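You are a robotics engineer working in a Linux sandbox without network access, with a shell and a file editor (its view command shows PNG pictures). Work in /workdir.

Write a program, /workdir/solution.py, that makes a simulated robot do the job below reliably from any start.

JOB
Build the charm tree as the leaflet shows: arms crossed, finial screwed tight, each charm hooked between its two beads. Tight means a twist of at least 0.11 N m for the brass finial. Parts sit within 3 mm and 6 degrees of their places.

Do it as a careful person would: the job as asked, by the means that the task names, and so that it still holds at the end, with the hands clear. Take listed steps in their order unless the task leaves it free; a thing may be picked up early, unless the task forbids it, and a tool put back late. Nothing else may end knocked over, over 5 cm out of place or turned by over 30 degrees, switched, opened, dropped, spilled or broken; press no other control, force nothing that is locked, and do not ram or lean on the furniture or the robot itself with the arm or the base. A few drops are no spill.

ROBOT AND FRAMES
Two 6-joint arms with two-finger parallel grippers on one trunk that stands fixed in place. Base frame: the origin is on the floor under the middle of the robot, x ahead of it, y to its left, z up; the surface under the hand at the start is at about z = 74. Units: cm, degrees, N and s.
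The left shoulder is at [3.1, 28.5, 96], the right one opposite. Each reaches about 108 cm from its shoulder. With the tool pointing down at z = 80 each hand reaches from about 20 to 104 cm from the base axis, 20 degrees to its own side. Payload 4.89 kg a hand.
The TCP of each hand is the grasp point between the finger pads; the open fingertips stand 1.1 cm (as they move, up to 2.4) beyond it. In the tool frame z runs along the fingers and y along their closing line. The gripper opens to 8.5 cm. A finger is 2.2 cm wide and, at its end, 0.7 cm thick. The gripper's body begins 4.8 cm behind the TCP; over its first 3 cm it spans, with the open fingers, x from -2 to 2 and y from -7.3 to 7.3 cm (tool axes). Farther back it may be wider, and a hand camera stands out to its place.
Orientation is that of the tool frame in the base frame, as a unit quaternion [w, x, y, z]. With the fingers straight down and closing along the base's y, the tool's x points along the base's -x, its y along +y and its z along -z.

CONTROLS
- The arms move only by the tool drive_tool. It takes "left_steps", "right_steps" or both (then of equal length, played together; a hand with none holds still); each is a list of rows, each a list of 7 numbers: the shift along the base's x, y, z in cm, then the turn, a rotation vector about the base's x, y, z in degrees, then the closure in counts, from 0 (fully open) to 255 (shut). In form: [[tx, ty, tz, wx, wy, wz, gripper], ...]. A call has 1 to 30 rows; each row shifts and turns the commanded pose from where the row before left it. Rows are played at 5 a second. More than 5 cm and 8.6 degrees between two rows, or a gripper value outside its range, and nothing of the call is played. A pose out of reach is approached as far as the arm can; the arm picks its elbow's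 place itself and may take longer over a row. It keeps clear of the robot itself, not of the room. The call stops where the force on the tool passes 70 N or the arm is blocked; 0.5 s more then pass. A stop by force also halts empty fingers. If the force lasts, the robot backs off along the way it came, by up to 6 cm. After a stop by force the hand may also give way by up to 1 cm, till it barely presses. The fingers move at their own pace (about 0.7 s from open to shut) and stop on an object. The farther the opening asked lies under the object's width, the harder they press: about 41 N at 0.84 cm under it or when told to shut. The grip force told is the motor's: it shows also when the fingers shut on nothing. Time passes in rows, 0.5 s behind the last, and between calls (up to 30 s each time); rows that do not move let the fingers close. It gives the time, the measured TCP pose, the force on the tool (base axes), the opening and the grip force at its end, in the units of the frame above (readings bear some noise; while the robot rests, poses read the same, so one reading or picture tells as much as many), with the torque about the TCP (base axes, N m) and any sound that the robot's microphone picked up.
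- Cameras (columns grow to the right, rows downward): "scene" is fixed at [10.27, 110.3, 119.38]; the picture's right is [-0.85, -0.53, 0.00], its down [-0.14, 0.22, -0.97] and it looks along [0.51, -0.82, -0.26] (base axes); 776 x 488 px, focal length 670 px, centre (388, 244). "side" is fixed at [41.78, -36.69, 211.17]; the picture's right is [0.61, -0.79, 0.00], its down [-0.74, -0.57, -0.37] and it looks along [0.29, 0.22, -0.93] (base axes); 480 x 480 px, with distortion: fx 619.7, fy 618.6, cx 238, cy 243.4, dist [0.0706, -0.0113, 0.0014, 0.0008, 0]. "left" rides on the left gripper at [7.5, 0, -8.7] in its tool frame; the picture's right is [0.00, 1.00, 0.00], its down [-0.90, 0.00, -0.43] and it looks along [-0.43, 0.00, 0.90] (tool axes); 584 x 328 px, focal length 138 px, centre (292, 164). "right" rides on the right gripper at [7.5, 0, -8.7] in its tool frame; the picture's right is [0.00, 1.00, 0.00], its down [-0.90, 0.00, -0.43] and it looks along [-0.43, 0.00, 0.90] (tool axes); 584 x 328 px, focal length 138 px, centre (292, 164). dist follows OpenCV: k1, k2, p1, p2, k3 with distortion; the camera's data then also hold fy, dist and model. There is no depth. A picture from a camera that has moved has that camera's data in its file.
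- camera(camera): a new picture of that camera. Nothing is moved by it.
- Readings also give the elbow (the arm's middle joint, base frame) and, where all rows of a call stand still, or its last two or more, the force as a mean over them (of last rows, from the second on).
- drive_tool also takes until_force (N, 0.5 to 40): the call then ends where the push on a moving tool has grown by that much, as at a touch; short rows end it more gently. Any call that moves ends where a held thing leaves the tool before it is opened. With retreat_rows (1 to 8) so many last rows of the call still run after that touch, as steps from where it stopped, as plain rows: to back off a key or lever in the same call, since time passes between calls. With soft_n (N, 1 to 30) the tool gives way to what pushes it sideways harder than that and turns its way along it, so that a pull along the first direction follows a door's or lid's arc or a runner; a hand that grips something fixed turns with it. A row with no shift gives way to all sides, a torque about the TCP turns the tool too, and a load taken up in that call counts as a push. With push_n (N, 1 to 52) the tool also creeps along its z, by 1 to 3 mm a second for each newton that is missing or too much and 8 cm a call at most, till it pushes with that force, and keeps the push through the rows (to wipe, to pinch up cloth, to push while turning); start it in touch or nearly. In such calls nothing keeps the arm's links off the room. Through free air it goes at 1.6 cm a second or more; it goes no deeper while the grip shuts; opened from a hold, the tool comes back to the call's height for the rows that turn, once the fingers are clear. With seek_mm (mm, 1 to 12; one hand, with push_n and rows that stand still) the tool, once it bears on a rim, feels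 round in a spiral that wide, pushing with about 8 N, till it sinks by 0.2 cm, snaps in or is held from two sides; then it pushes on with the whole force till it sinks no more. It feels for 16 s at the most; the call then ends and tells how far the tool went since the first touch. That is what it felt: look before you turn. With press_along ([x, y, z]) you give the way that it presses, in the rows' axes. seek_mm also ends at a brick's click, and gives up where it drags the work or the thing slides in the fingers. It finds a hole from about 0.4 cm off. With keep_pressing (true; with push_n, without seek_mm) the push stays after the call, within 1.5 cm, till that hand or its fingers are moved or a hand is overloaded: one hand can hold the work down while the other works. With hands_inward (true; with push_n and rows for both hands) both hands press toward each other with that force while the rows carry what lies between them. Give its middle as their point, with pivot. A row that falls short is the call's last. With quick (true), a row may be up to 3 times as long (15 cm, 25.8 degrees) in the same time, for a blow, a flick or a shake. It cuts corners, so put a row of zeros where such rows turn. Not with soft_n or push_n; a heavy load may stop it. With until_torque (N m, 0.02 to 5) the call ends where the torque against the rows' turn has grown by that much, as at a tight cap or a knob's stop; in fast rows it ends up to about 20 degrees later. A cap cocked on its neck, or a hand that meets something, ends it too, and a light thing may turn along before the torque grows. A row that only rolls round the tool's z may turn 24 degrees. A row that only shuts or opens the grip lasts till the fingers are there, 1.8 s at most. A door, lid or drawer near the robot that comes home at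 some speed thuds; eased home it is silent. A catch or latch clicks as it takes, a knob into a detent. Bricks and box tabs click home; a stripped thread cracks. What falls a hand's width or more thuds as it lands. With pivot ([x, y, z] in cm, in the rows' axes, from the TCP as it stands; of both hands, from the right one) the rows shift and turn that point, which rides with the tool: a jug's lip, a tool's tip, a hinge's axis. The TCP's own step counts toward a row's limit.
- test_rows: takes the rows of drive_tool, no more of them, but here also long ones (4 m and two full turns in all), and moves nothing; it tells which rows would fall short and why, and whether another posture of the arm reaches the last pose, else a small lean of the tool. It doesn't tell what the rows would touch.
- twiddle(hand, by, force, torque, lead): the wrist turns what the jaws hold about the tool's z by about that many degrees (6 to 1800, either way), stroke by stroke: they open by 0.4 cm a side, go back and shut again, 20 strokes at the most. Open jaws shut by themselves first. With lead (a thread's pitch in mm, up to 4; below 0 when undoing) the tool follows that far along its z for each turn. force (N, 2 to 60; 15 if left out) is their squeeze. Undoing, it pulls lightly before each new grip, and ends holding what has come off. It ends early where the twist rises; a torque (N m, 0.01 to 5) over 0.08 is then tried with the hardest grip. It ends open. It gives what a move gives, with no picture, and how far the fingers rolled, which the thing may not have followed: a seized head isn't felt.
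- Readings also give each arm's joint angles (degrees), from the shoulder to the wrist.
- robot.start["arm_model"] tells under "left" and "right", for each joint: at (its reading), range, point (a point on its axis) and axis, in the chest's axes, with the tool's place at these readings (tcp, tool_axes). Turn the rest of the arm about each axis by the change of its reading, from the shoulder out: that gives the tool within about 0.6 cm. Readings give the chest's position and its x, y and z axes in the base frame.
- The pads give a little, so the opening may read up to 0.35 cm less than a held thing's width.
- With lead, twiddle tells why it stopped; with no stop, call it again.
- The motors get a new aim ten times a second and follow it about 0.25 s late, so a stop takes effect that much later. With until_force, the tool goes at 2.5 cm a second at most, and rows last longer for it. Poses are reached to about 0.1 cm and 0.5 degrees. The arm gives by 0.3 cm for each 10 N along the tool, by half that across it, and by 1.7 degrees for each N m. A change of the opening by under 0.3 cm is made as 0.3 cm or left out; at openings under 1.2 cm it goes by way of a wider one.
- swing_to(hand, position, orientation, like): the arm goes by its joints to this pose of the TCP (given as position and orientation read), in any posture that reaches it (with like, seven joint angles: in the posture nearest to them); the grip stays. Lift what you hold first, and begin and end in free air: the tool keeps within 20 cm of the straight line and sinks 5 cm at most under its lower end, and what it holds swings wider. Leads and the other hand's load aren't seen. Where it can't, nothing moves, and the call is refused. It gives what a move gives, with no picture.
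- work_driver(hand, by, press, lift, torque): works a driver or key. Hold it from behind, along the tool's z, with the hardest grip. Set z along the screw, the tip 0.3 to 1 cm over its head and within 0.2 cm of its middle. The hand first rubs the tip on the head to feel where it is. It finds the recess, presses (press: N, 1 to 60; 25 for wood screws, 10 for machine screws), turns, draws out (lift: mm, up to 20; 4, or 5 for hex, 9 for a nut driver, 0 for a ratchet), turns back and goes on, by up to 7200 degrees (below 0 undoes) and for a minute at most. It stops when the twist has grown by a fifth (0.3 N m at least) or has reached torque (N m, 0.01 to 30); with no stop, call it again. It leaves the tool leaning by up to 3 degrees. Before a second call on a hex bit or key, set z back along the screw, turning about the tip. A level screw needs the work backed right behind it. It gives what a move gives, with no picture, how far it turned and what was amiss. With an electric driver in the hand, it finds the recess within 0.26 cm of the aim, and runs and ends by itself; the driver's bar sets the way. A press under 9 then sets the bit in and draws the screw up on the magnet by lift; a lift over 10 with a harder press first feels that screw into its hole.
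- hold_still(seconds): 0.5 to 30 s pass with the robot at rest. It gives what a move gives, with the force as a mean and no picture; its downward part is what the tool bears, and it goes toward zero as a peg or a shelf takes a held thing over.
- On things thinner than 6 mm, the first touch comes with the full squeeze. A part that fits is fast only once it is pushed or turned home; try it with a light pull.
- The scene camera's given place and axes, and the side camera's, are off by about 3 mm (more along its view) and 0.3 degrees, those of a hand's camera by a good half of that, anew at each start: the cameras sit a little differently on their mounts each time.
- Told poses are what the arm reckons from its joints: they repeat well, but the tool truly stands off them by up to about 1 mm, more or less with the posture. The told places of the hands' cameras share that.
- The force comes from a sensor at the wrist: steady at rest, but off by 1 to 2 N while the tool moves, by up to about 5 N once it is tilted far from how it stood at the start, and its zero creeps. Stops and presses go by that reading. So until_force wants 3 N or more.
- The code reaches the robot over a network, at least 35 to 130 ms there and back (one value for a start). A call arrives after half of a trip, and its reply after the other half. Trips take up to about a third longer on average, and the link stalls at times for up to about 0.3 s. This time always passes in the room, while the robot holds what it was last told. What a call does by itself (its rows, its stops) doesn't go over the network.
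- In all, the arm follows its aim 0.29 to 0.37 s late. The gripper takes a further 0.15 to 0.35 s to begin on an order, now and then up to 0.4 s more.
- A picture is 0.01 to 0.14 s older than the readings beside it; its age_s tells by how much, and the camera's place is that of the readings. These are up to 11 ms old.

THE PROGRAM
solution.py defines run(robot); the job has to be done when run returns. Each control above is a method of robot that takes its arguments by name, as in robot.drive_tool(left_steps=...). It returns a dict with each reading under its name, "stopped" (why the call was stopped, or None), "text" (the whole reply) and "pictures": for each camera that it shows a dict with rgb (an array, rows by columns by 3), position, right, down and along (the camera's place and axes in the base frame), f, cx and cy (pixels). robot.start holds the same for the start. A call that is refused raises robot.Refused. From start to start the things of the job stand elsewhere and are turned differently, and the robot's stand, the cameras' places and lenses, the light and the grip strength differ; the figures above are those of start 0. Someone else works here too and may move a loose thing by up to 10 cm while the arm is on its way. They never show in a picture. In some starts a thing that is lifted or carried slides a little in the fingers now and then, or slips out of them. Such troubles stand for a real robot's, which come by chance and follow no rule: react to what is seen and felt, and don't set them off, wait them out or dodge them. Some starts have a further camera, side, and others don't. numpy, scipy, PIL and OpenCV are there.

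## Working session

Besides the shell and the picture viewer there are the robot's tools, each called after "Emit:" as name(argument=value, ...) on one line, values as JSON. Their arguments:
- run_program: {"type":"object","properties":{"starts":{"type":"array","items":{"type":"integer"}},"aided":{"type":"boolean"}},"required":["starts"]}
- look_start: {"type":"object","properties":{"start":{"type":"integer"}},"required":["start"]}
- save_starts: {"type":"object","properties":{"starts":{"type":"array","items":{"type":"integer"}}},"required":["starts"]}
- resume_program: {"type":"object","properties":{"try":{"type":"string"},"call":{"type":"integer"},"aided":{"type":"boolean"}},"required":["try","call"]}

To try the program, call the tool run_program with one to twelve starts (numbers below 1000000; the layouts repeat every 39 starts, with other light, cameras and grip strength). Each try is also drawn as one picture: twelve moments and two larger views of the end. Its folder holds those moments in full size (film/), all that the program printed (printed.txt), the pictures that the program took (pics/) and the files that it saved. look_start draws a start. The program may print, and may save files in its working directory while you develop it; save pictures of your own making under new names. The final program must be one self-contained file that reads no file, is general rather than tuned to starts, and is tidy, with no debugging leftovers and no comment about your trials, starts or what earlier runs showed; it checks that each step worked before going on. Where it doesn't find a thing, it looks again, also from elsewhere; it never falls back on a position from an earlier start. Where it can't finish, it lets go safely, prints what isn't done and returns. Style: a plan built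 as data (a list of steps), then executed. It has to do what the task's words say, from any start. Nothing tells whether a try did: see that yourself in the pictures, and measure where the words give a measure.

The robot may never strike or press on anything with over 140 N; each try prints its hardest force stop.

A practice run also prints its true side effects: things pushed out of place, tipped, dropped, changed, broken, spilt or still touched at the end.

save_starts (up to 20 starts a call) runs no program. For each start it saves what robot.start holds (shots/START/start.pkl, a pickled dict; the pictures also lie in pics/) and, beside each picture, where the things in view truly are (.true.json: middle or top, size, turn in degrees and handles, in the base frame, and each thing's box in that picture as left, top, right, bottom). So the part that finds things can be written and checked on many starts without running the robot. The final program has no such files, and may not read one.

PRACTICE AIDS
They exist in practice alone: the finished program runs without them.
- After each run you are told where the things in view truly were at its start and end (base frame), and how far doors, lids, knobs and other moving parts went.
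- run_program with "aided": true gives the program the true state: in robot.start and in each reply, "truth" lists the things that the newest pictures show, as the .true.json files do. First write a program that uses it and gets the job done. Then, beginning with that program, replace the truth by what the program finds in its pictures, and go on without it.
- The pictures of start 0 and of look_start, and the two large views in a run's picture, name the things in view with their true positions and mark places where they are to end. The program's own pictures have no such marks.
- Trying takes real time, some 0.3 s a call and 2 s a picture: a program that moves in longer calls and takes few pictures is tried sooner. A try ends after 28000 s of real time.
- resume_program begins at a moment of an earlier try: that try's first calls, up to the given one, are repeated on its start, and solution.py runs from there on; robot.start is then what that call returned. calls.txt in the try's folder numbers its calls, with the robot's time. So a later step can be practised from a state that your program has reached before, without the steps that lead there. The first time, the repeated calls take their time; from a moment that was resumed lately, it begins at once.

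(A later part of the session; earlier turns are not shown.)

```bash
cd /workdir && cat src/f_find.py
```

```text
# ---------------------------------------------------------------------------------------------------
# Finding things on the table
# ---------------------------------------------------------------------------------------------------

CELL = 0.5
ON_TABLE = (1.0, 1.0, 0, 0, 0, 6)
AS_A_TREE = (0.4, 0.4, 0, 0.15, 0.15, 1.0)
LEAST_MATCH = {'foot': 0.35, 'mast': 0.3, 'arm': 0.22, 'spacer': 0.22, 'finial': 0.25, 'mast block': 0.4,
               'charm block': 0.4, 'yellow charm': 0.2, 'red charm': 0.13, 'green charm': 0.13, 'blue charm': 0.05}
SPINS = {'mast': [turn(z=yaw) for yaw in range(0, 90, 15)],
         'arm': [shift(z=0.7) @ turn(x=roll) @ shift(z=-0.7) for roll in range(0, 180, 20)]}


def evidence(views, clear, colour, points):
    """How much the views in which points are in the clear agree that they have a colour."""
    total, weight = 0, 0.4
    for view, mask in zip(views, clear):
        pixels, depths = view.project(points)
        seen = sample(mask, pixels) * (depths > 1)
        total, weight = total + seen * sample(view.likeness(colour), pixels), weight + seen
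    return total / weight


def unexplained(view, things, colour):
    """A mask of where something else of a colour could be seen, beside the things already known."""
    shapes, shown = view.draw(things)
    taken = np.array([not shape.flat or shape.colour == colour for shape in shapes] + [False])
    return 1 - cv2.dilate(np.float32(taken[shown]), np.ones((3, 3)))


def table_span(views):
    """The x at which the table begins, and the y of its two ends."""
    xs, ys = np.arange(40, 100, CELL), np.arange(-90, 90, CELL)
    top = evidence(views, [unexplained(view, [], 'table') for view in views], 'table', table_grid(xs, ys))
    across = np.percentile(top[:, abs(ys) < 40], 70, axis=1)
    near = np.argmax(np.cumsum(across.max() / 2 - across))
    along = np.percentile(top[near + 2:near + 30], 60, axis=0)
    return xs[near] + CELL / 2, ys[along > along.max() / 2][[0, -1]]


def guesses(kind, rest, views, bench, count=4):
    """The likeliest poses of a thing in one way of resting, by the colours at its marks."""
    marks = MODELS[kind].marks
    xs, ys = np.arange(bench.edge, bench.edge + 62, CELL), np.arange(bench.ends[0] + 3, bench.ends[1] - 3, CELL)
    clear = {colour: [unexplained(view, bench.things, colour) for view in views] for colour in dict(marks)}
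    maps, scores = {}, []
    for yaw in rest.yaws:
        score = 0
        for colour, point in marks:
            x, y, z = np.round(place(turn(z=yaw) @ rest.pose, point) / CELL).astype(int)
            if (colour, z) not in maps:
                grid = table_grid(xs, ys, TABLE + z * CELL)
                maps[colour, z] = np.pad(evidence(views, clear[colour], colour, grid), 30)
            score = score + maps[colour, z][30 + x:, 30 + y:][:len(xs), :len(ys)]
        scores.append(cv2.GaussianBlur(score / len(marks), (0, 0), 0.8))
    best, found = np.max(scores, axis=0), []
    while len(found) < count and best.max() > max(0.15, 0.5 * np.max(scores)):
        i, k = np.unravel_index(best.argmax(), best.shape)
        yaw = rest.yaws[np.argmax([score[i, k] for score in scores])]
        found.append(shift(xs[i], ys[k], TABLE) @ turn(z=yaw) @ rest.pose)
        best[max(i - 5, 0):i + 6, max(k - 5, 0):k + 6] = 0
    return found


def suspects(kind, rests, views, bench):
    """What may be a thing of a kind that the bench does not know yet, as (match, thing), the likeliest first."""
    found = []
    for rest in rests:
        for pose in guesses(kind, rest, views, bench):
            thing = Thing(kind, pose)
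            fit([thing], views, bench.things, ON_TABLE, shift(*thing.middle()), reaches=(4, 2))
            found.append((match([thing], views, bench.things) or 0, thing))
    return sorted(found, key=lambda option: -option[0])


def find(kind, views, bench):
    """A thing of a kind, standing in its usual way, that the bench does not know yet; or None."""
    found = suspects(kind, MODELS[kind].rests[:1], views, bench)
    return next((thing for agreement, thing in found if agreement > LEAST_MATCH[kind]), None)


def agrees(thing, views, things):
    """Whether the views leave it open that a thing is where it is thought to be."""
    agreement = match([thing], views, things)
    return agreement is None or agreement > LEAST_MATCH[thing.kind]


def still_built(tree, views, bench):
    """Those parts of the tree that the views show, wherever it stands now.

    Of the stacked parts, only those above the highest one that is seen can have come off.
    """
    def stand(frame):
        for thing in tree:
            thing.pose = frame @ thing.seat
        return match(tree, views, []) or 0

    foot, frame = find('foot', views, bench), tree[0].pose @ inv(tree[0].seat)
    if foot and len(tree) > 1 and gap(foot.pose, frame) > 0.8:
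        frame = shift(*foot.pose[:3, 3]) @ turn(z=heading(frame))
        stand(frame @ turn(z=max(range(-45, 46, 3), key=lambda yaw: stand(frame @ turn(z=yaw)) - abs(yaw) / 1000)))
    fit(tree, views, tree, AS_A_TREE)
    charms = [thing for thing in tree if thing.kind.endswith('charm')]
    stack = sorted(set(tree) - set(charms), key=lambda thing: thing.seat[2, 3])
    while stack and not agrees(stack[-1], views, tree):
        stack.pop()
    return stack + [thing for thing in charms if agrees(thing, views, tree)]


def skin(model):
    """For each colour of a model, points just under its surface."""
    points = {}
    for solid in model.solids:
        inward = solid.points.mean(0) - solid.points
        inward *= np.minimum(0.25 / norm(inward, axis=1, keepdims=True), 1)
        points.setdefault(solid.colour, []).extend(solid.points + inward)
    return {colour: np.random.default_rng(0).permutation(found)[:24] for colour, found in points.items()}


def likely_poses(thing, views, things, count=6):
    """Poses, any way up and near its present place, in which a thing's colours lie on those in the views.

    A crowd of random poses climbs toward agreement by ever smaller steps, and is thinned on the way.
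    """
    marks, middle = skin(thing.model), thing.model.middle
    clear = {colour: [unexplained(view, things, colour) for view in views] for colour in marks}

    def scores(places, turns):
        total = 0
        for colour, points in marks.items():
            points = places[:, None] + (points - middle) @ turns.as_matrix().transpose(0, 2, 1)
            total += np.sqrt(0.05 + (evidence(views, clear[colour], colour, points) * (points[..., 2] > TABLE)).mean(1))
        return total

    random, crowd = np.random.default_rng(0), 3000
    places = thing.middle() + random.normal(0, 1.0, (crowd, 3))
    turns, best = Rotation.random(crowd, random), np.zeros(crowd)
    turning = 1.2 / max(norm(points - middle, axis=1).max() for points in marks.values())
    for size in np.geomspace(1.0, 0.08, 90):
        tried = places + random.normal(0, 0.5 * size, places.shape)
        turned = turns * Rotation.from_rotvec(random.normal(0, size, places.shape) * (turning, turning, 0.8))
        score = scores(tried, turned)
        better = score > best
        places[better], turns[better], best[better] = tried[better], turned[better], score[better]
        order = np.argsort(-best)[:max(len(best) * 19 // 20, 200)]
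        places, turns, best = places[order], turns[order], best[order]
    poses = []
    for where, rotation in zip(places, turns.as_matrix()):
        pose = shift(*where)
        pose[:3, :3] = rotation
        if len(poses) < count and all(thing.unlikeness(pose @ shift(*-middle), known) > 0.5 for known in poses):
            poses.append(pose @ shift(*-middle))
    return poses


def find_any_way_up(thing, views, things):
    """Give a thing the pose that agrees best with close views of it; gives how well that is.

    A long part's turn about its own axis shows little, so several such turns are tried at the end.
    """
    def best_of(poses):
        tried = []
        for thing.pose in poses:
            fit([thing], views, others, (0.5, 0.5, 0.5, 8, 8, 8), shift(*thing.middle()), reaches=(4, 3, 2, 1.5))
            tried.append((match([thing], views, others) or 0, thing.pose))
        agreement, thing.pose = max(tried, key=lambda option: option[0])
        return agreement

    others = [each for each in things if each is not thing]
    best_of([thing.pose] + likely_poses(thing, views, others))
    return best_of([thing.pose @ spin for spin in SPINS.get(thing.kind, [np.eye(4)])])


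def square_up(foot, views):
    """Turn the foot's pose so that its socket's rim and hole lie where the shading changes."""
    def contrast(pose):
        total = 0
        for view, yaw, (half, across) in product(views, range(0, 360, 90), ((2.0, 0.35), (0.73, 0.3))):
            pairs = [[(half + side * across, y, 3.6) for y in np.linspace(-0.8, 0.8, 9) * half] for side in (-1, 1)]
            inner, outer = sample(view.rgb, view.project(place(pose @ turn(z=yaw), pairs))[0])[..., 1]
            total += np.sqrt(abs(inner - outer) + 0.01).sum()
        return total

    foot.pose = max((foot.pose @ turn(z=yaw) for yaw in range(-44, 46, 2)), key=contrast)


def hook_showing(charms, views, things):
    """How well the hooks of some charms lie on what looks like gold."""
    total = 0
    for view in views:
        shapes, shown = view.draw(view.near(charms, things))
        hooks = np.array([shape.thing in charms and shape.colour == 'gold' for shape in shapes] + [False])
        total += (view.likeness('gold')[hooks[shown]] - 0.3).sum()
    return total


def face_hooks(charms, yaws, views, things):
    """Give standing charms the one heading, of those offered, in which their hooks show best."""
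    def face(yaw):
        for charm in charms:
            charm.pose = shift(*charm.pose[:3, 3]) @ turn(z=yaw)
        return hook_showing(charms, views, things)

    face(max(yaws, key=face))


def take_stock(views, bench):
    """Find, in views of the whole table, every thing that the bench does not know yet."""
    new = []
    for kind in bench.missing():
        thing = find(kind, views, bench)
        if thing:
            bench.things.append(thing)
            new.append(thing)
    for mast, block in product(bench.loose('mast'), bench.all('mast block')):
        if gap(mast.pose, block.pose) < 2:
            mast.pose = shift(*mast.pose[:3, 3]) @ turn(z=heading(block.pose))
    charms = [thing for thing in new if thing.kind.endswith('charm')]
    if charms:
        yaws = [heading(block.pose) + yaw for block in bench.all('charm block') for yaw in range(0, 360, 90)]
        face_hooks(charms, yaws or range(0, 360, 15), views, bench.things)
    for thing in new:
        fit([thing], views, bench.things, (0.5, 0.5, 0, 0, 0, 0.5), reaches=(2, 1.5))
        if thing.kind == 'foot':
            square_up(thing, views)
```

```bash
cd /workdir && cat src/h_job.py src/y_plan.py
```

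```text
# ---------------------------------------------------------------------------------------------------
# Keeping track of the things on the table
# ---------------------------------------------------------------------------------------------------

class Watch(Hands):
    """The hands as observers. handled is the part last reached for, whose pose a setback puts in doubt."""

    def __init__(self, robot):
        super().__init__(robot)
        self.handled = None

    def survey(self):
        """Look over the whole table, and then from close by at each part that is not plainly where it was."""
        views, former = self.look_around(LOOKOUTS), self.bench.things
        fresh = Bench((), *table_span(views))
        tree = [thing for thing in self.bench.tree() if thing is not self.handled]
        fresh.things = still_built(tree, views, fresh) if tree else []
        take_stock(views, fresh)
        if fresh.missing():
            views += self.look_around(FURTHER_LOOKOUTS)
            take_stock(views, fresh)
        sure, unsure = Bench((), fresh.edge, fresh.ends), []
        for thing in fresh.things:
            same = [old for old in former if old.kind == thing.kind and norm(old.middle() - thing.middle()) < 0.7
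                    and old is not self.handled and old not in sure.things]
            if same or thing.kind in BULKY or not former:
                sure.things.append(same[0] if same else thing)
            else:
                unsure.append(thing)
        unsure = [old for old in former if old not in sure.things and old.kind in sure.missing()] + unsure
        self.bench = Bench(sure.things + unsure, sure.edge, sure.ends)
        for thing in unsure:
            if thing.kind in sure.missing() and (thing.kind.endswith('block') or self.study(thing, sure.things)):
                sure.things.append(thing)
            else:
                self.bench.things.remove(thing)
        for kind in sure.missing():
            self.seek(kind, views)

    def seek(self, kind, views):
        """Look from close by at the few places where a missing part seems to show, on the table or on a block."""
        rests, tried = [Rest(shift(z=up) @ pose, yaws) for up in (0, 2.4) for pose, yaws in MODELS[kind].rests], []
        for _, thing in suspects(kind, rests, views, self.bench):
            if len(tried) < 4 and all(norm(thing.middle() - middle) > 2.0 for middle in tried):
                tried.append(thing.middle())
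                if self.study(thing, self.bench.things):
                    self.bench.things.append(thing)
                    return

    def study(self, thing, things):
        """Look at a part from several sides and set its pose right; gives whether it is there at all."""
        views, expected, middle = [], thing.pose, thing.middle()
        for hand, pose in self.bench.close_lookouts(thing):
            with suppress(Setback):
                self.go(hand, pose)
                self.open(hand)
                views.append(self.look(hand))
        if len(views) < 2 or find_any_way_up(thing, views, things) < 0.2 + LEAST_MATCH[thing.kind] / 2:
            return False
        if thing.seat is not None and norm((thing.middle() - middle) / (0.7, 0.7, 1.4)) < 1:
            thing.pose = expected
        else:
            thing.seat = None
            thing.settle(0.35)
        return True

    def locate(self, group, view, spread, **how):
        """Set right, from close by, the poses of things that should be about where they were seen."""
        before = [thing.pose for thing in group]
        fit(group, [view], self.bench.things, spread, **how)
        if gap(group[0].pose, before[0]) > 1.2 or not agrees(group[0], [view], self.bench.things):
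            for thing, pose in zip(group, before):
                thing.pose = pose
            raise Setback(f'the {group[0].kind} is not where it should be')

    def locate_loose(self, thing, view):
        turning = 2 if thing.kind == 'arm' or lean(thing.pose) > 45 else 0
        self.locate([thing], view, (0.4, 0.4, 0, 0, 0, turning), frame=shift(*thing.middle()))

    def locate_tree(self, part, view, focus):
        """See where the tree stands, most exactly one part of it near a point."""
        tree = [part] + [thing for thing in self.bench.tree() if thing is not part]
        self.locate(tree, view, AS_A_TREE, frame=shift(*focus), focus=focus)
        if part.kind == 'arm':
            self.locate([part], view, (0.2, 0.2, 0.05, 0, 0.7, 1.5), frame=part.pose @ shift(z=0.7), focus=focus,
                        reaches=(3, 1.5))

    def seen_in_hand(self, view, guess, slips=(0,)):
        """How well the held part shows, and its pose in the tool's frame, if it slid down by about one of slips.

        It keeps to the guess unless the view speaks clearly against it. A part that hangs far down from
        the fingers may also have swung in them.
        """
        thing, things = self.held.thing, self.bench.things
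        upright = shift(*place(view.tool, (0, 0, 1.4))) @ turn(z=heading(view.tool @ turn(z=90)) - 90)
        spread = (0.05, 0.03, 0.4, 0.3, 0.3 if thing.kind in ('spacer', 'finial') else 1.5, 0.3)
        known, thing.pose = thing.pose, view.tool @ guess
        tried = [(1.2 * (match([thing], [view], things) or 0), guess)] if self.held.seen is not None else []

        def weigh(trust):
            tried.append((trust * (match([thing], [view], things) or 0), inv(view.tool) @ thing.pose))

        for slip in slips:
            thing.pose = shift(z=-slip) @ view.tool @ guess
            fit([thing], [view], things, spread, upright, thing.pose[:3, 3], (4, 2, 1.5))
            weigh(0.9 if slip else 1)
        if self.held.seen is not None and thing.kind.endswith(('mast', 'charm')):
            thing.pose = view.tool @ max(tried, key=lambda option: option[0])[1]
            fit([thing], [view], things, (0.3, 0.05, 1, 0.3, 5, 0.3), upright, reaches=(4, 3, 2, 1.5, 1.5))
            weigh(0.9)
        thing.pose = known
        return max(tried, key=lambda option: option[0])

    def has_grip(self):
        return abs(self.width(self.held.hand) - self.held.grip.width) < 0.4

    def feel_grip(self):
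        if not self.has_grip():
            raise Setback(f'the {self.held.thing.kind} is not rightly in the fingers')

    def regrip(self, change):
        """Allow for a change, in the tool's frame, of the held part's pose."""
        hand, thing, grip, seen = self.held
        self.held = Hold(hand, thing, grip._replace(pose=grip.pose @ inv(change)), seen)
        thing.pose = self.tool(hand) @ inv(self.held.grip.pose)

    def gauge_grip(self, view):
        """See whether the held part has slid in the fingers since it was last seen there, and allow for it."""
        self.feel_grip()
        _, thing, _, earlier = self.held
        agreement, seen = self.seen_in_hand(view, earlier, np.arange(0, thing.model.slack, 0.5))
        if agreement < LEAST_MATCH[thing.kind] / 2:
            raise Setback(f'the {thing.kind} has turned in the fingers')
        self.held = self.held._replace(seen=seen)
        self.regrip(seen @ inv(earlier))


# ---------------------------------------------------------------------------------------------------
# The job: taking a part, bringing it to its place, and checking it there
# ---------------------------------------------------------------------------------------------------

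NUDGES = sorted(((0.16 * (i + k % 2 / 2), 0.14 * k) for i in range(-4, 4) for k in range(-2, 3)),
                key=lambda nudge: np.hypot(nudge[0], 1.5 * nudge[1]))[:27]
TIGHT, PITCH = 0.2, 1.0
TRIES = 6


class Job(Watch):
    """The actions that a plan's steps can name; each raises Setback where it does not work out.

    results holds, for each step that is done, the part that it built in.
    """

    def __init__(self, robot, plan):
        super().__init__(robot)
        self.plan, self.site, self.results = plan, None, {}

    def frame(self, name):
        """The tree's frame, as given by the part that the step of this name built in."""
        part = self.results[name]
        return part.pose @ inv(part.seat)

    def tool_for(self, pose):
        """The tool's pose that gives the held part a pose."""
        return pose @ self.held.grip.pose

    def choose(self, thing, goals, way, rescue=False):
        """The easiest transfer of a thing that also has a clear way through the air, or None."""
        for transfer in islice(self.bench.transfers(thing, goals, way, rescue, self.held), 12):
            _, hand, _, grip, goal = transfer
            start = self.tool(hand) if self.held else shift(z=LIFT) @ gripping(thing, grip)
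            arrival = on_way(goal, way[0]) @ grip.pose
            if self.way(hand, start, arrival, PARKED[other(hand)], Hold(hand, thing, grip, None)):
                return transfer
        return None

    def aim(self, goals, way):
        """The one of the goals that the held part is best brought to."""
        transfer = self.choose(self.held.thing, goals, way)
        if transfer is None:
            raise Setback(f'the {self.held.thing.kind} cannot be brought to its place as it is held')
        return transfer.goal

    def take(self, transfer):
        """Grip a part and lift it clear, farther if it slides on the way up."""
        _, hand, thing, grip, _ = transfer
        self.handled = thing
        self.open(hand, grip.width + OPEN_TO_TAKE)
        self.go(hand, way_in(gripping(thing, grip))[0])
        self.locate_loose(thing, self.look(hand))
        above, _, pose = way_in(gripping(thing, grip))
        self.slide(hand, above @ shift(z=0.5))
        self.guarded(hand, pose)
        before = thing.pose
        self.locate_loose(thing, self.look(hand))
        if gap(thing.pose, before) > 0.5:
            raise Setback(f'the {thing.kind} has moved')
        self.shut(hand)
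        x, _, z = place(inv(pose), self.tool(hand)[:3, 3])
        self.held = Hold(hand, thing, Grip(grip.pose @ shift(x, 0, z), grip.width), None)
        self.feel_grip()
        self.held = self.held._replace(seen=self.seen_in_hand(self.look(hand), inv(self.held.grip.pose))[1])
        height = thing.middle()[2] + LIFT
        for _ in range(3):
            if thing.middle()[2] < height - 0.3:
                self.slide(hand, shift(z=height - thing.middle()[2]) @ self.tool(hand), 0.6)
                self.gauge_grip(self.look(hand))

    def let_go(self, pose):
        """Open a little, which leaves the part in a pose, and draw the hand back."""
        hand, thing, grip, _ = self.held
        self.open(hand, max(self.width(hand), grip.width) + OPEN_TO_LEAVE)
        thing.pose = pose
        self.guarded(hand, way_in(self.tool(hand))[0])

    def set_down(self, goals):
        """Bring the held part to one of some goals on the bare table, and see that it rests there."""
        hand, thing, *_ = self.held
        goal = self.aim(goals, SETTING)
        self.go(hand, self.tool_for(SETTING[0] @ goal))
        self.gauge_grip(self.look(hand))
        self.slide(hand, self.tool_for(SETTING[1] @ goal), 0.4, until_force=BUMP)
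        self.slide(hand, self.tool_for(shift(z=-0.25) @ goal), 0.12, until_force=TOUCH)
        self.feel_grip()
        if thing.pose[2, 3] > goal[2, 3] + 0.7:
            self.slide(hand, shift(z=1.5) @ self.tool(hand), 0.5)
            raise Setback(f'there is something under the {thing.kind}')
        self.let_go(thing.pose)
        thing.settle(np.inf)
        self.locate_loose(thing, self.look(hand))

    def move(self, thing, goals):
        """Move a part to one of some goals on the bare table; gives whether there is a way to."""
        transfer = self.choose(thing, goals, SETTING, rescue=True)
        if transfer:
            self.take(transfer)
            self.set_down(goals)
            if lean(thing.pose) > 30 and not self.study(thing, self.bench.things):
                raise Setback(f'the {thing.kind} is not where it was laid')
        return transfer is not None

    def fetch(self, step, site):
        """Take a step's part so that it can be brought to a tree at a site, by way of open ground if need be.

        One that has fallen over comes first; if it is hemmed in, its neighbours are set aside.
        """
        kind, goals, way = step.kind, goals_for(step, site), step.way
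        for _ in range(5):
            fallen = [thing for thing in self.bench.loose(kind) if lean(thing.pose) > 10]
            things = fallen or self.bench.lined_up(self.undone(), site)
            for thing in things:
                if transfer := self.choose(thing, goals, way):
                    return self.take(transfer)
            if not (any(self.move(thing, self.bench.stopovers(thing, self.site, goals, way)) for thing in things)
                    or any(self.move(each, self.bench.resting_places(each, self.site))
                           for thing in things for each in self.bench.neighbours(thing))):
                break
        raise Setback(f'no {kind} is seen that can be brought to its place')

    def lower(self, pose, goal, way):
        """Lower the held part from a pose, slowly where it may touch; gives the height reached over a goal."""
        hand, thing, *_ = self.held
        _, mouth, end = (offset[2, 3] for offset in way)
        poses = []
        while (height := pose[2, 3] - goal[2, 3]) > end - 0.35:
            pose = shift(z=-0.35 if end + 0.9 < height < mouth - 0.5 else -0.12) @ pose
            poses.append(self.tool_for(pose))
        self.play(hand, poses, until_force=TOUCH)
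        self.feel_grip()
        return thing.pose[2, 3] - goal[2, 3]

    def touch_down(self, goal, way, nudge, height):
        """Bring the held part to a height, a nudge beside a goal, and lower it from there."""
        hand, thing, *_ = self.held
        aside = self.tool_for(goal)[:3, 1]
        x, y, _ = nudge @ np.array([np.cross(aside, (0, 0, 1)), aside])
        self.slide(hand, shift(z=max(goal[2, 3] + height - thing.pose[2, 3], 0)) @ self.tool(hand), 0.3, pause=0)
        self.slide(hand, self.tool_for(shift(x, y, height) @ goal), 0.4)
        return self.lower(shift(x, y, height) @ goal, goal, way)

    def sink(self, goal, way):
        """Lower the held part along a way of heights; gives whether it got down.

        A first stop may be a mere graze. Stopped again, it stands on the rim, and is lifted and tried a
        little to one side. Where the way down is too short to be judged by eye, the rim's height is felt first.
        """
        hand, thing, *_ = self.held
        clear, mouth, end = (offset[2, 3] for offset in way)
        height, down = clear - 0.5, end + min(0.8, 0.6 * (mouth - end))
        if mouth - end < 1:
            error = self.touch_down(goal, way, (0, 0.55), height) - mouth
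            self.regrip(shift(*(-error * self.tool(hand)[2, :3])))
            height = mouth + 0.4
        for nudge in NUDGES:
            reached = self.touch_down(goal, way, nudge, height)
            if reached > down:
                reached = self.lower(thing.pose, goal, way)
            if reached > end + 0.8 and abs(reached - mouth) > 0.35:
                with suppress(Setback):
                    self.gauge_grip(self.look(hand))
                reached = thing.pose[2, 3] - goal[2, 3]
            if reached < down:
                return True
            height = reached + 0.45
        self.slide(hand, shift(z=clear - reached) @ self.tool(hand), 0.5)
        return False

    def hook(self, goal, way):
        """Lead the held charm's hook over the rod and down onto it; gives whether it got there."""
        hand, thing, *_ = self.held
        corners = [self.tool_for(goal @ offset) for offset in way]
        for stretch, stride in ((corners[1:2], 0.4), (corners[2:], 0.18)):
            poses = [pose for a, b in zip([self.tool(hand)] + stretch, stretch) for pose in line(a, b, stride)]
            if self.play(hand, poses, until_force=TOUCH):
                break
        self.feel_grip()
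        if gap(thing.pose, goal) < 0.65:
            return True
        reached = np.argmin([gap(self.tool(hand), corner) for corner in corners[:-1]])
        for corner in corners[reached::-1]:
            self.slide(hand, corner, 0.3)
        return False

    def build_in(self, step, fitting):
        """Take a step's part, see it and the tree from close by, fit it on, and see that it stays."""
        self.fetch(step, self.frame(step.on))
        hand, thing, *_ = self.held
        seat = inv(self.frame(step.on)) @ self.aim(goals_for(step, self.frame(step.on)), step.way)
        for _ in range(2):
            for up, aside in step.looks:
                goal = self.frame(step.on) @ seat
                over = self.tool_for(shift(z=up) @ goal @ step.way[0])
                self.go(hand, max((over @ shift(y=side) for side in (aside, -aside)), key=ARMS[hand].reaches))
                view = self.look(hand)
                self.gauge_grip(view)
                self.locate_tree(self.results[step.on], view, (goal @ step.way[1])[:3, 3])
            goal = self.frame(step.on) @ seat
            self.slide(hand, self.tool_for(goal @ step.way[0]), 0.7)
            self.results[step.name], thing.seat = thing, seat
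            if fitting(goal, step.way):
                break
            thing.seat = None
        else:
            raise Setback(f'the {thing.kind} does not go on')
        self.let_go(goal)
        self.locate([thing], self.look(hand), (0.2, 0.2, 0.2, 0, 0, 0), reaches=(3, 1.5))
        thing.pose = goal

    def stand_foot(self, step):
        """Stand the foot, square to the fingers, where the tree can be reached from all sides."""
        if not self.bench.all('foot'):
            raise Setback('the foot is not seen')
        self.site = self.bench.choose_site(self.plan)
        if self.site is None:
            raise Setback('there is no room for the tree')
        for thing in self.bench.in_the_way(self.site):
            if not self.move(thing, self.bench.resting_places(thing, self.site)):
                raise Setback(f'the {thing.kind} is in the way')
        self.fetch(step, self.site)
        foot = self.held.thing
        self.set_down(goals_for(step, self.site))
        self.results[step.name], foot.seat = foot, turn(z=90 * round(heading(inv(self.site) @ foot.pose) / 90))

    def put_on(self, step):
        self.build_in(step, self.sink)

    def hang(self, step):
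        self.build_in(step, self.hook)

    def screw_down(self, step):
        """Take the finial from straight above and turn it until the wrist feels it tight, twice over."""
        finial = self.handled = self.results[step.on]

        def effort(option):
            hand, pose, width = option[0], finial.pose @ option[1].pose, option[1].width + OPEN_TO_TAKE
            cost = strain(hand, way_in(pose), width, self.bench.balls(), self.bench.edge)
            return cost + np.nan_to_num(abs(ARMS[hand].joints(pose)[0, 5])) / 90 + gap(self.tool(hand), pose) / 50

        hand, grip = min(product(HANDS, grips_to(0.35, 2.95, AROUND, [0])), key=effort)
        self.open(hand, grip.width + OPEN_TO_TAKE)
        self.go(hand, way_in(finial.pose @ grip.pose)[0])
        self.locate_tree(finial, self.look(hand), finial.pose[:3, 3])
        above, _, pose = way_in(shift(*finial.pose[:3, 3]) @ turn(z=heading(finial.pose)) @ grip.pose)
        self.slide(hand, above @ shift(z=0.5))
        self.guarded(hand, pose)
        stops = 0
        for _ in range(7):
            reply = self.robot.twiddle(hand=hand, by=60 if stops else 720, force=15, torque=TIGHT, lead=PITCH)
            stops = stops + 1 if 'torque asked for' in (self.note(reply) or '') else 0
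            if stops == 2:
                break
        self.guarded(hand, way_in(self.tool(hand))[0])
        if stops < 2:
            raise Setback('the finial does not come tight')
        finial.pose, finial.seat = self.frame(step.on) @ step.seat, step.seat
        self.locate_tree(finial, self.look(hand), finial.pose[:3, 3])
        self.results[step.name] = finial

    def inspect(self, step):
        """Look over the finished tree."""
        self.review()
        if self.undone() == [step]:
            self.results[step.name] = self.results[step.on]

    def review(self):
        """Survey the table; a step whose part is not seen in its place is no longer done."""
        self.survey()
        self.results = {name: part for name, part in self.results.items() if part in self.bench.tree()}
        if 'foot' in self.results:
            self.site = self.frame('foot')

    def undone(self):
        return [step for step in self.plan if self.results.get(step.name) not in self.bench.tree()]

    def unload(self):
        """Empty the hands and draw them back. What is held goes onto open ground, or else straight down."""
        if self.held:
            self.play(self.held.hand, [], pause=3)
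        if self.held and self.held.thing.seat is None and self.has_grip():
            with suppress(Setback):
                self.set_down(self.bench.resting_places(self.held.thing, self.site))
        if self.held:
            hand, thing, *_ = self.held
            if thing.seat is not None:
                step = next(step for step in self.plan if self.results.get(step.name) is thing)
                self.let_go(self.frame(step.on) @ thing.seat)
            elif self.width(hand) > 0.3:
                height = (thing.balls()[:, 2] - thing.balls()[:, 3]).min() - TABLE
                self.slide(hand, shift(z=-max(height, 0)) @ self.tool(hand), 0.4, until_force=TOUCH)
                self.let_go(thing.pose)
            else:
                self.bench.things.remove(thing)
                self.let_go(thing.pose)
        for hand in HANDS:
            if gap(self.tool(hand), PARKED[hand]) > 2:
                self.slide(hand, self.tool(hand) @ shift(z=-3), 0.5, until_force=BUMP)

    def carry_out(self):
        """Do the steps in their order, each anew after a setback, and end with both hands empty and clear."""
        mishaps, tries, upset = (Setback, self.robot.Refused), Counter(), True
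        while upset or self.undone():
            name = 'looking round' if upset else self.undone()[0].name
            tries[name] += 1
            if tries[name] > TRIES:
                break
            try:
                if upset:
                    self.unload()
                    self.review()
                    tries[name], upset = 0, False
                else:
                    self.handled = None
                    self.undone()[0].action(self, self.undone()[0])
            except mishaps as mishap:
                print(f'{name}: {mishap}')
                upset = True
        with suppress(*mishaps):
            self.unload()
        for hand in HANDS:
            with suppress(*mishaps):
                self.park(hand)


# ---------------------------------------------------------------------------------------------------
# The plan, in the leaflet's order. A step has an action, the kind of part, the step whose part carries
# it, its seat in the tree's frame, the way to that seat, and the places (up, aside) from the start of
# that way at which the hand stops to look.
# ---------------------------------------------------------------------------------------------------

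Step = namedtuple('Step', 'name action kind on seat way looks', defaults=(None,) * 5)

LOWER, UPPER = shift(z=16.1), shift(z=21.5) @ turn(z=90)
HOOKING = [shift(-4, 0, 2.4), shift(-0.7, 0, 2.4), shift(-0.25, 0, 1.95), shift(0, 0, 1.4), shift(0, 0, 0.1)]
BESIDE, ABOVE = [(0, 3.5)], [(3, 0), (0, 0)]


def hanging(name, colour, arm, along):
    """The step that hangs a charm so far along an arm."""
    hub, facing = {'lower arm': (LOWER, 90), 'upper arm': (UPPER, -90)}[arm]
    return Step(name, Job.hang, colour + ' charm', arm, hub @ shift(along, 0, 0.33) @ turn(z=facing), HOOKING, [(0, 0)])


PLAN = [
    Step('foot', Job.stand_foot, 'foot', None, np.eye(4), SETTING),
    Step('mast', Job.put_on, 'mast', 'foot', shift(z=1.7), sinking(3.2, 1.9, 0), ABOVE),
    Step('lower arm', Job.put_on, 'arm', 'mast', LOWER, sinking(9.0, 6.65, 1.0), BESIDE),
    Step('spacer', Job.put_on, 'spacer', 'mast', shift(z=17.5), sinking(7.6, 5.25, 0), BESIDE),
    Step('upper arm', Job.put_on, 'arm', 'mast', UPPER, sinking(3.6, 1.25, 0), BESIDE),
    Step('finial', Job.put_on, 'finial', 'mast', shift(z=23.5), sinking(1.6, 0.5, 0), BESIDE),
    Step('finial tight', Job.screw_down, on='finial', seat=shift(z=22.9)),
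    hanging('first yellow charm', 'yellow', 'lower arm', -GAPS[0]),
    hanging('second yellow charm', 'yellow', 'lower arm', GAPS[0]),
    hanging('first red charm', 'red', 'lower arm', -GAPS[1]),
    hanging('second red charm', 'red', 'lower arm', GAPS[1]),
    hanging('first green charm', 'green', 'upper arm', GAPS[0]),
    hanging('second green charm', 'green', 'upper arm', -GAPS[0]),
    hanging('first blue charm', 'blue', 'upper arm', GAPS[1]),
    hanging('second blue charm', 'blue', 'upper arm', -GAPS[1]),
    Step('inspection', Job.inspect, on='foot'),
]


def run(robot):
    job = Job(robot, PLAN)
    job.carry_out()
    undone = [step.name for step in job.undone()]
    print('Not done: ' + ', '.join(undone) if undone else 'The charm tree is built.')
```

```bash
cd /workdir && grep -n "STEP\|FAILED\|FAULT\|drop\|study " runs/030_start294/log.txt | head -70; ls runs/030_start294 | head -30
```

```text
8:  26.4 c016 == STEP foot real 38
10:  26.4 c016 FAULT PLAN {('finial', 0): ('travel', 0.3758588075730728), ('spacer', 0): ('travel', 0.10144391335963539), ('arm', 0): ('travel', 0.8852949842119325)}
14:  61.9 c019 !! FAILED foot the foot is not where it should be
22:  91.0 c035 == STEP foot real 458
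42: 146.4 c052 == STEP mast real 837
67: 181.0 c073 == STEP lower arm real 881
82: 206.1 c086 !! FAILED lower arm the arm has slipped out
98: 296.1 c126   study False loose (76.6 72.8 77.1) (78.4 72.0 74.5) arm err (7.04 35.62 -0.21) yaw 79.2 lean 77.4/0 match 0.06
102: 318.2 c133   study False loose (87.5 71.5 74.7) (87.2 72.4 74.6) arm err (15.77 36.04 -0.05) yaw 81.4 lean 21.2/0 match 0.05
106: 337.1 c139   study False loose (81.4 71.0 74.7) (81.8 71.4 74.0) arm err (10.38 35.04 -0.73) yaw 81.1 lean 71.1/0 match 0.08
110: 356.4 c145   study False loose (80.1 74.0 77.1) (80.6 72.7 74.9) arm err (9.24 36.28 0.16) yaw 82.1 lean 50.1/0 match 0.05
112: 356.4 c145 == STEP lower arm real 1070
132: 399.5 c165 == STEP spacer real 1118
147: 429.0 c179 !! FAILED spacer the spacer has slipped out
163: 520.9 c219   study True loose (100.8 18.4 76.0) (101.4 19.2 75.2) spacer err (-0.04 -0.00 0.00) yaw 0.0 lean 90.0/90 match 0.85
167: 544.0 c226   study False loose (76.6 72.9 77.1) (78.3 72.3 74.6) arm err (-2.40 61.61 -1.70) yaw 88.8 lean 19.4/0 match 0.06
171: 562.2 c232   study False loose (81.6 71.8 74.7) (81.9 72.0 74.4) arm err (1.20 61.33 -1.94) yaw -86.0 lean 119.3/0 match 0.07
175: 581.5 c238   study False loose (80.2 74.0 77.1) (80.3 73.1 75.3) arm err (-0.42 62.44 -1.05) yaw -89.6 lean 108.2/0 match 0.04
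179: 601.1 c244   study False loose (77.2 77.7 74.7) (77.7 76.8 76.7) arm err (-3.00 66.10 0.41) yaw 82.0 lean 167.2/0 match 0.04
181: 601.1 c244 == STEP spacer real 1327
205: 661.9 c269   study True loose (69.7 30.0 75.2) (69.7 30.0 75.2) spacer err (-0.02 -0.01 0.00) yaw 0.0 lean 90.0/90 match 0.86
228: 709.8 c292 == STEP upper arm real 1453
229: 709.8 c292 !! FAILED upper arm no arm is seen that can be brought to its place
245: 792.0 c329   study False loose (80.9 71.8 74.7) (81.6 72.6 74.8) arm err (0.94 61.90 -1.55) yaw -89.5 lean 43.8/0 match 0.06
249: 812.7 c336   study False loose (76.7 73.8 77.1) (78.6 72.9 75.1) arm err (-2.06 62.22 -1.23) yaw 89.3 lean 16.0/0 match 0.05
253: 831.5 c342   study False loose (80.1 73.9 77.1) (81.1 74.2 76.0) arm err (0.43 63.50 -0.28) yaw -85.6 lean 55.9/0 match 0.04
257: 850.8 c348   study False loose (77.3 77.5 74.7) (80.5 77.8 77.2) arm err (-0.20 67.14 0.86) yaw -70.4 lean 148.9/0 match 0.06
259: 850.8 c348 == STEP upper arm real 1599
260: 850.8 c348 !! FAILED upper arm no arm is seen that can be brought to its place
276: 933.5 c384   study False loose (76.6 72.7 77.1) (77.9 71.9 74.3) arm err (-2.79 61.15 -2.04) yaw -87.3 lean 41.3/0 match 0.06
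280: 955.8 c391   study False loose (76.9 71.1 74.7) (77.1 71.5 73.9) arm err (-3.58 60.78 -2.42) yaw -89.8 lean 98.5/0 match 0.07
284: 975.5 c397   study False loose (80.0 72.8 77.1) (81.6 72.3 74.7) arm err (0.93 61.64 -1.64) yaw -89.9 lean 163.8/0 match 0.06
288: 995.1 c403   study False loose (80.8 71.7 74.7) (81.4 72.5 74.7) arm err (0.75 61.76 -1.63) yaw -89.8 lean 167.9/0 match 0.06
290: 995.1 c403 == STEP upper arm real 1762
291: 995.1 c403 !! FAILED upper arm no arm is seen that can be brought to its place
307:1078.6 c439   study False loose (77.1 70.9 74.7) (78.4 72.4 74.6) arm err (-2.30 61.65 -1.66) yaw 87.2 lean 20.9/0 match 0.06
311:1099.5 c446   study False loose (76.6 72.9 77.1) (78.4 72.3 74.6) arm err (-2.27 61.58 -1.66) yaw 88.5 lean 14.7/0 match 0.05
315:1119.0 c452   study False loose (80.1 73.9 77.1) (81.7 73.2 75.3) arm err (1.00 62.52 -0.96) yaw -88.9 lean 71.8/0 match 0.05
319:1138.3 c458   study False loose (76.8 77.6 74.7) (77.5 76.8 76.4) arm err (-3.22 66.10 0.08) yaw 81.8 lean 150.7/0 match 0.03
321:1138.3 c458 == STEP upper arm real 1903
322:1138.3 c458 !! FAILED upper arm no arm is seen that can be brought to its place
338:1222.8 c494   study False loose (77.5 71.1 74.7) (77.7 71.5 73.9) arm err (-2.96 60.76 -2.38) yaw -89.8 lean 87.0/0 match 0.08
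342:1242.2 c500   study False loose (76.5 72.8 77.1) (79.0 73.5 75.7) arm err (-1.66 62.82 -0.56) yaw 81.2 lean 152.9/0 match 0.05
346:1262.3 c507   study False loose (81.4 71.3 74.7) (81.9 72.4 74.6) arm err (1.19 61.65 -1.69) yaw -89.8 lean 169.6/0 match 0.06
350:1281.2 c513   study False loose (80.6 73.9 77.1) (82.0 73.3 75.4) arm err (1.28 62.56 -0.91) yaw 89.9 lean 74.2/0 match 0.04
352:1281.2 c513 == STEP upper arm real 2028
353:1281.2 c513 !! FAILED upper arm no arm is seen that can be brought to its place
369:1366.7 c549   study False loose (77.5 70.5 74.7) (80.5 72.3 74.6) arm err (-0.22 61.60 -1.72) yaw -84.8 lean 159.5/0 match 0.08
373:1387.8 c556   study False loose (76.5 72.8 77.1) (79.4 73.4 75.5) arm err (-1.26 62.74 -0.78) yaw 80.5 lean 30.5/0 match 0.05
377:1406.6 c562   study False loose (81.2 71.0 74.7) (83.6 72.3 74.6) arm err (2.89 61.58 -1.74) yaw -89.5 lean 48.3/0 match 0.07
381:1425.8 c568   study False loose (80.4 74.0 77.1) (81.9 73.3 75.4) arm err (1.21 62.62 -0.93) yaw -88.8 lean 22.1/0 match 0.05
383:1425.8 c568 == STEP upper arm real 2149
384:1425.8 c568 !! FAILED upper arm no arm is seen that can be brought to its place
400:1509.2 c604   study False loose (76.5 72.8 77.1) (78.9 71.6 74.1) arm err (-1.78 60.90 -2.21) yaw -88.9 lean 53.8/0 match 0.06
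404:1527.4 c610   study False loose (81.5 71.8 74.7) (81.8 72.0 74.3) arm err (1.14 61.27 -2.01) yaw -86.7 lean 52.4/0 match 0.07
408:1547.1 c616   study False loose (76.7 77.4 74.7) (77.7 76.3 75.4) arm err (-2.97 65.56 -0.88) yaw 86.6 lean 63.8/0 match 0.04
412:1566.1 c622   study False loose (80.7 74.1 77.1) (80.4 73.3 75.4) arm err (-0.29 62.64 -0.90) yaw -88.8 lean 112.1/0 match 0.05
calls.txt
film
film.png
log.txt
pics
printed.txt
solution.py
v001.pkl
v002.pkl
v003.pkl
v004.pkl
v005.pkl
v006.pkl
v007.pkl
v008.pkl
v009.pkl
v010.pkl
v011.pkl
v012.pkl
v013.pkl
v014.pkl
v015.pkl
v016.pkl
v017.pkl
v018.pkl
v019.pkl
v020.pkl
v021.pkl
v022.pkl
v023.pkl
```

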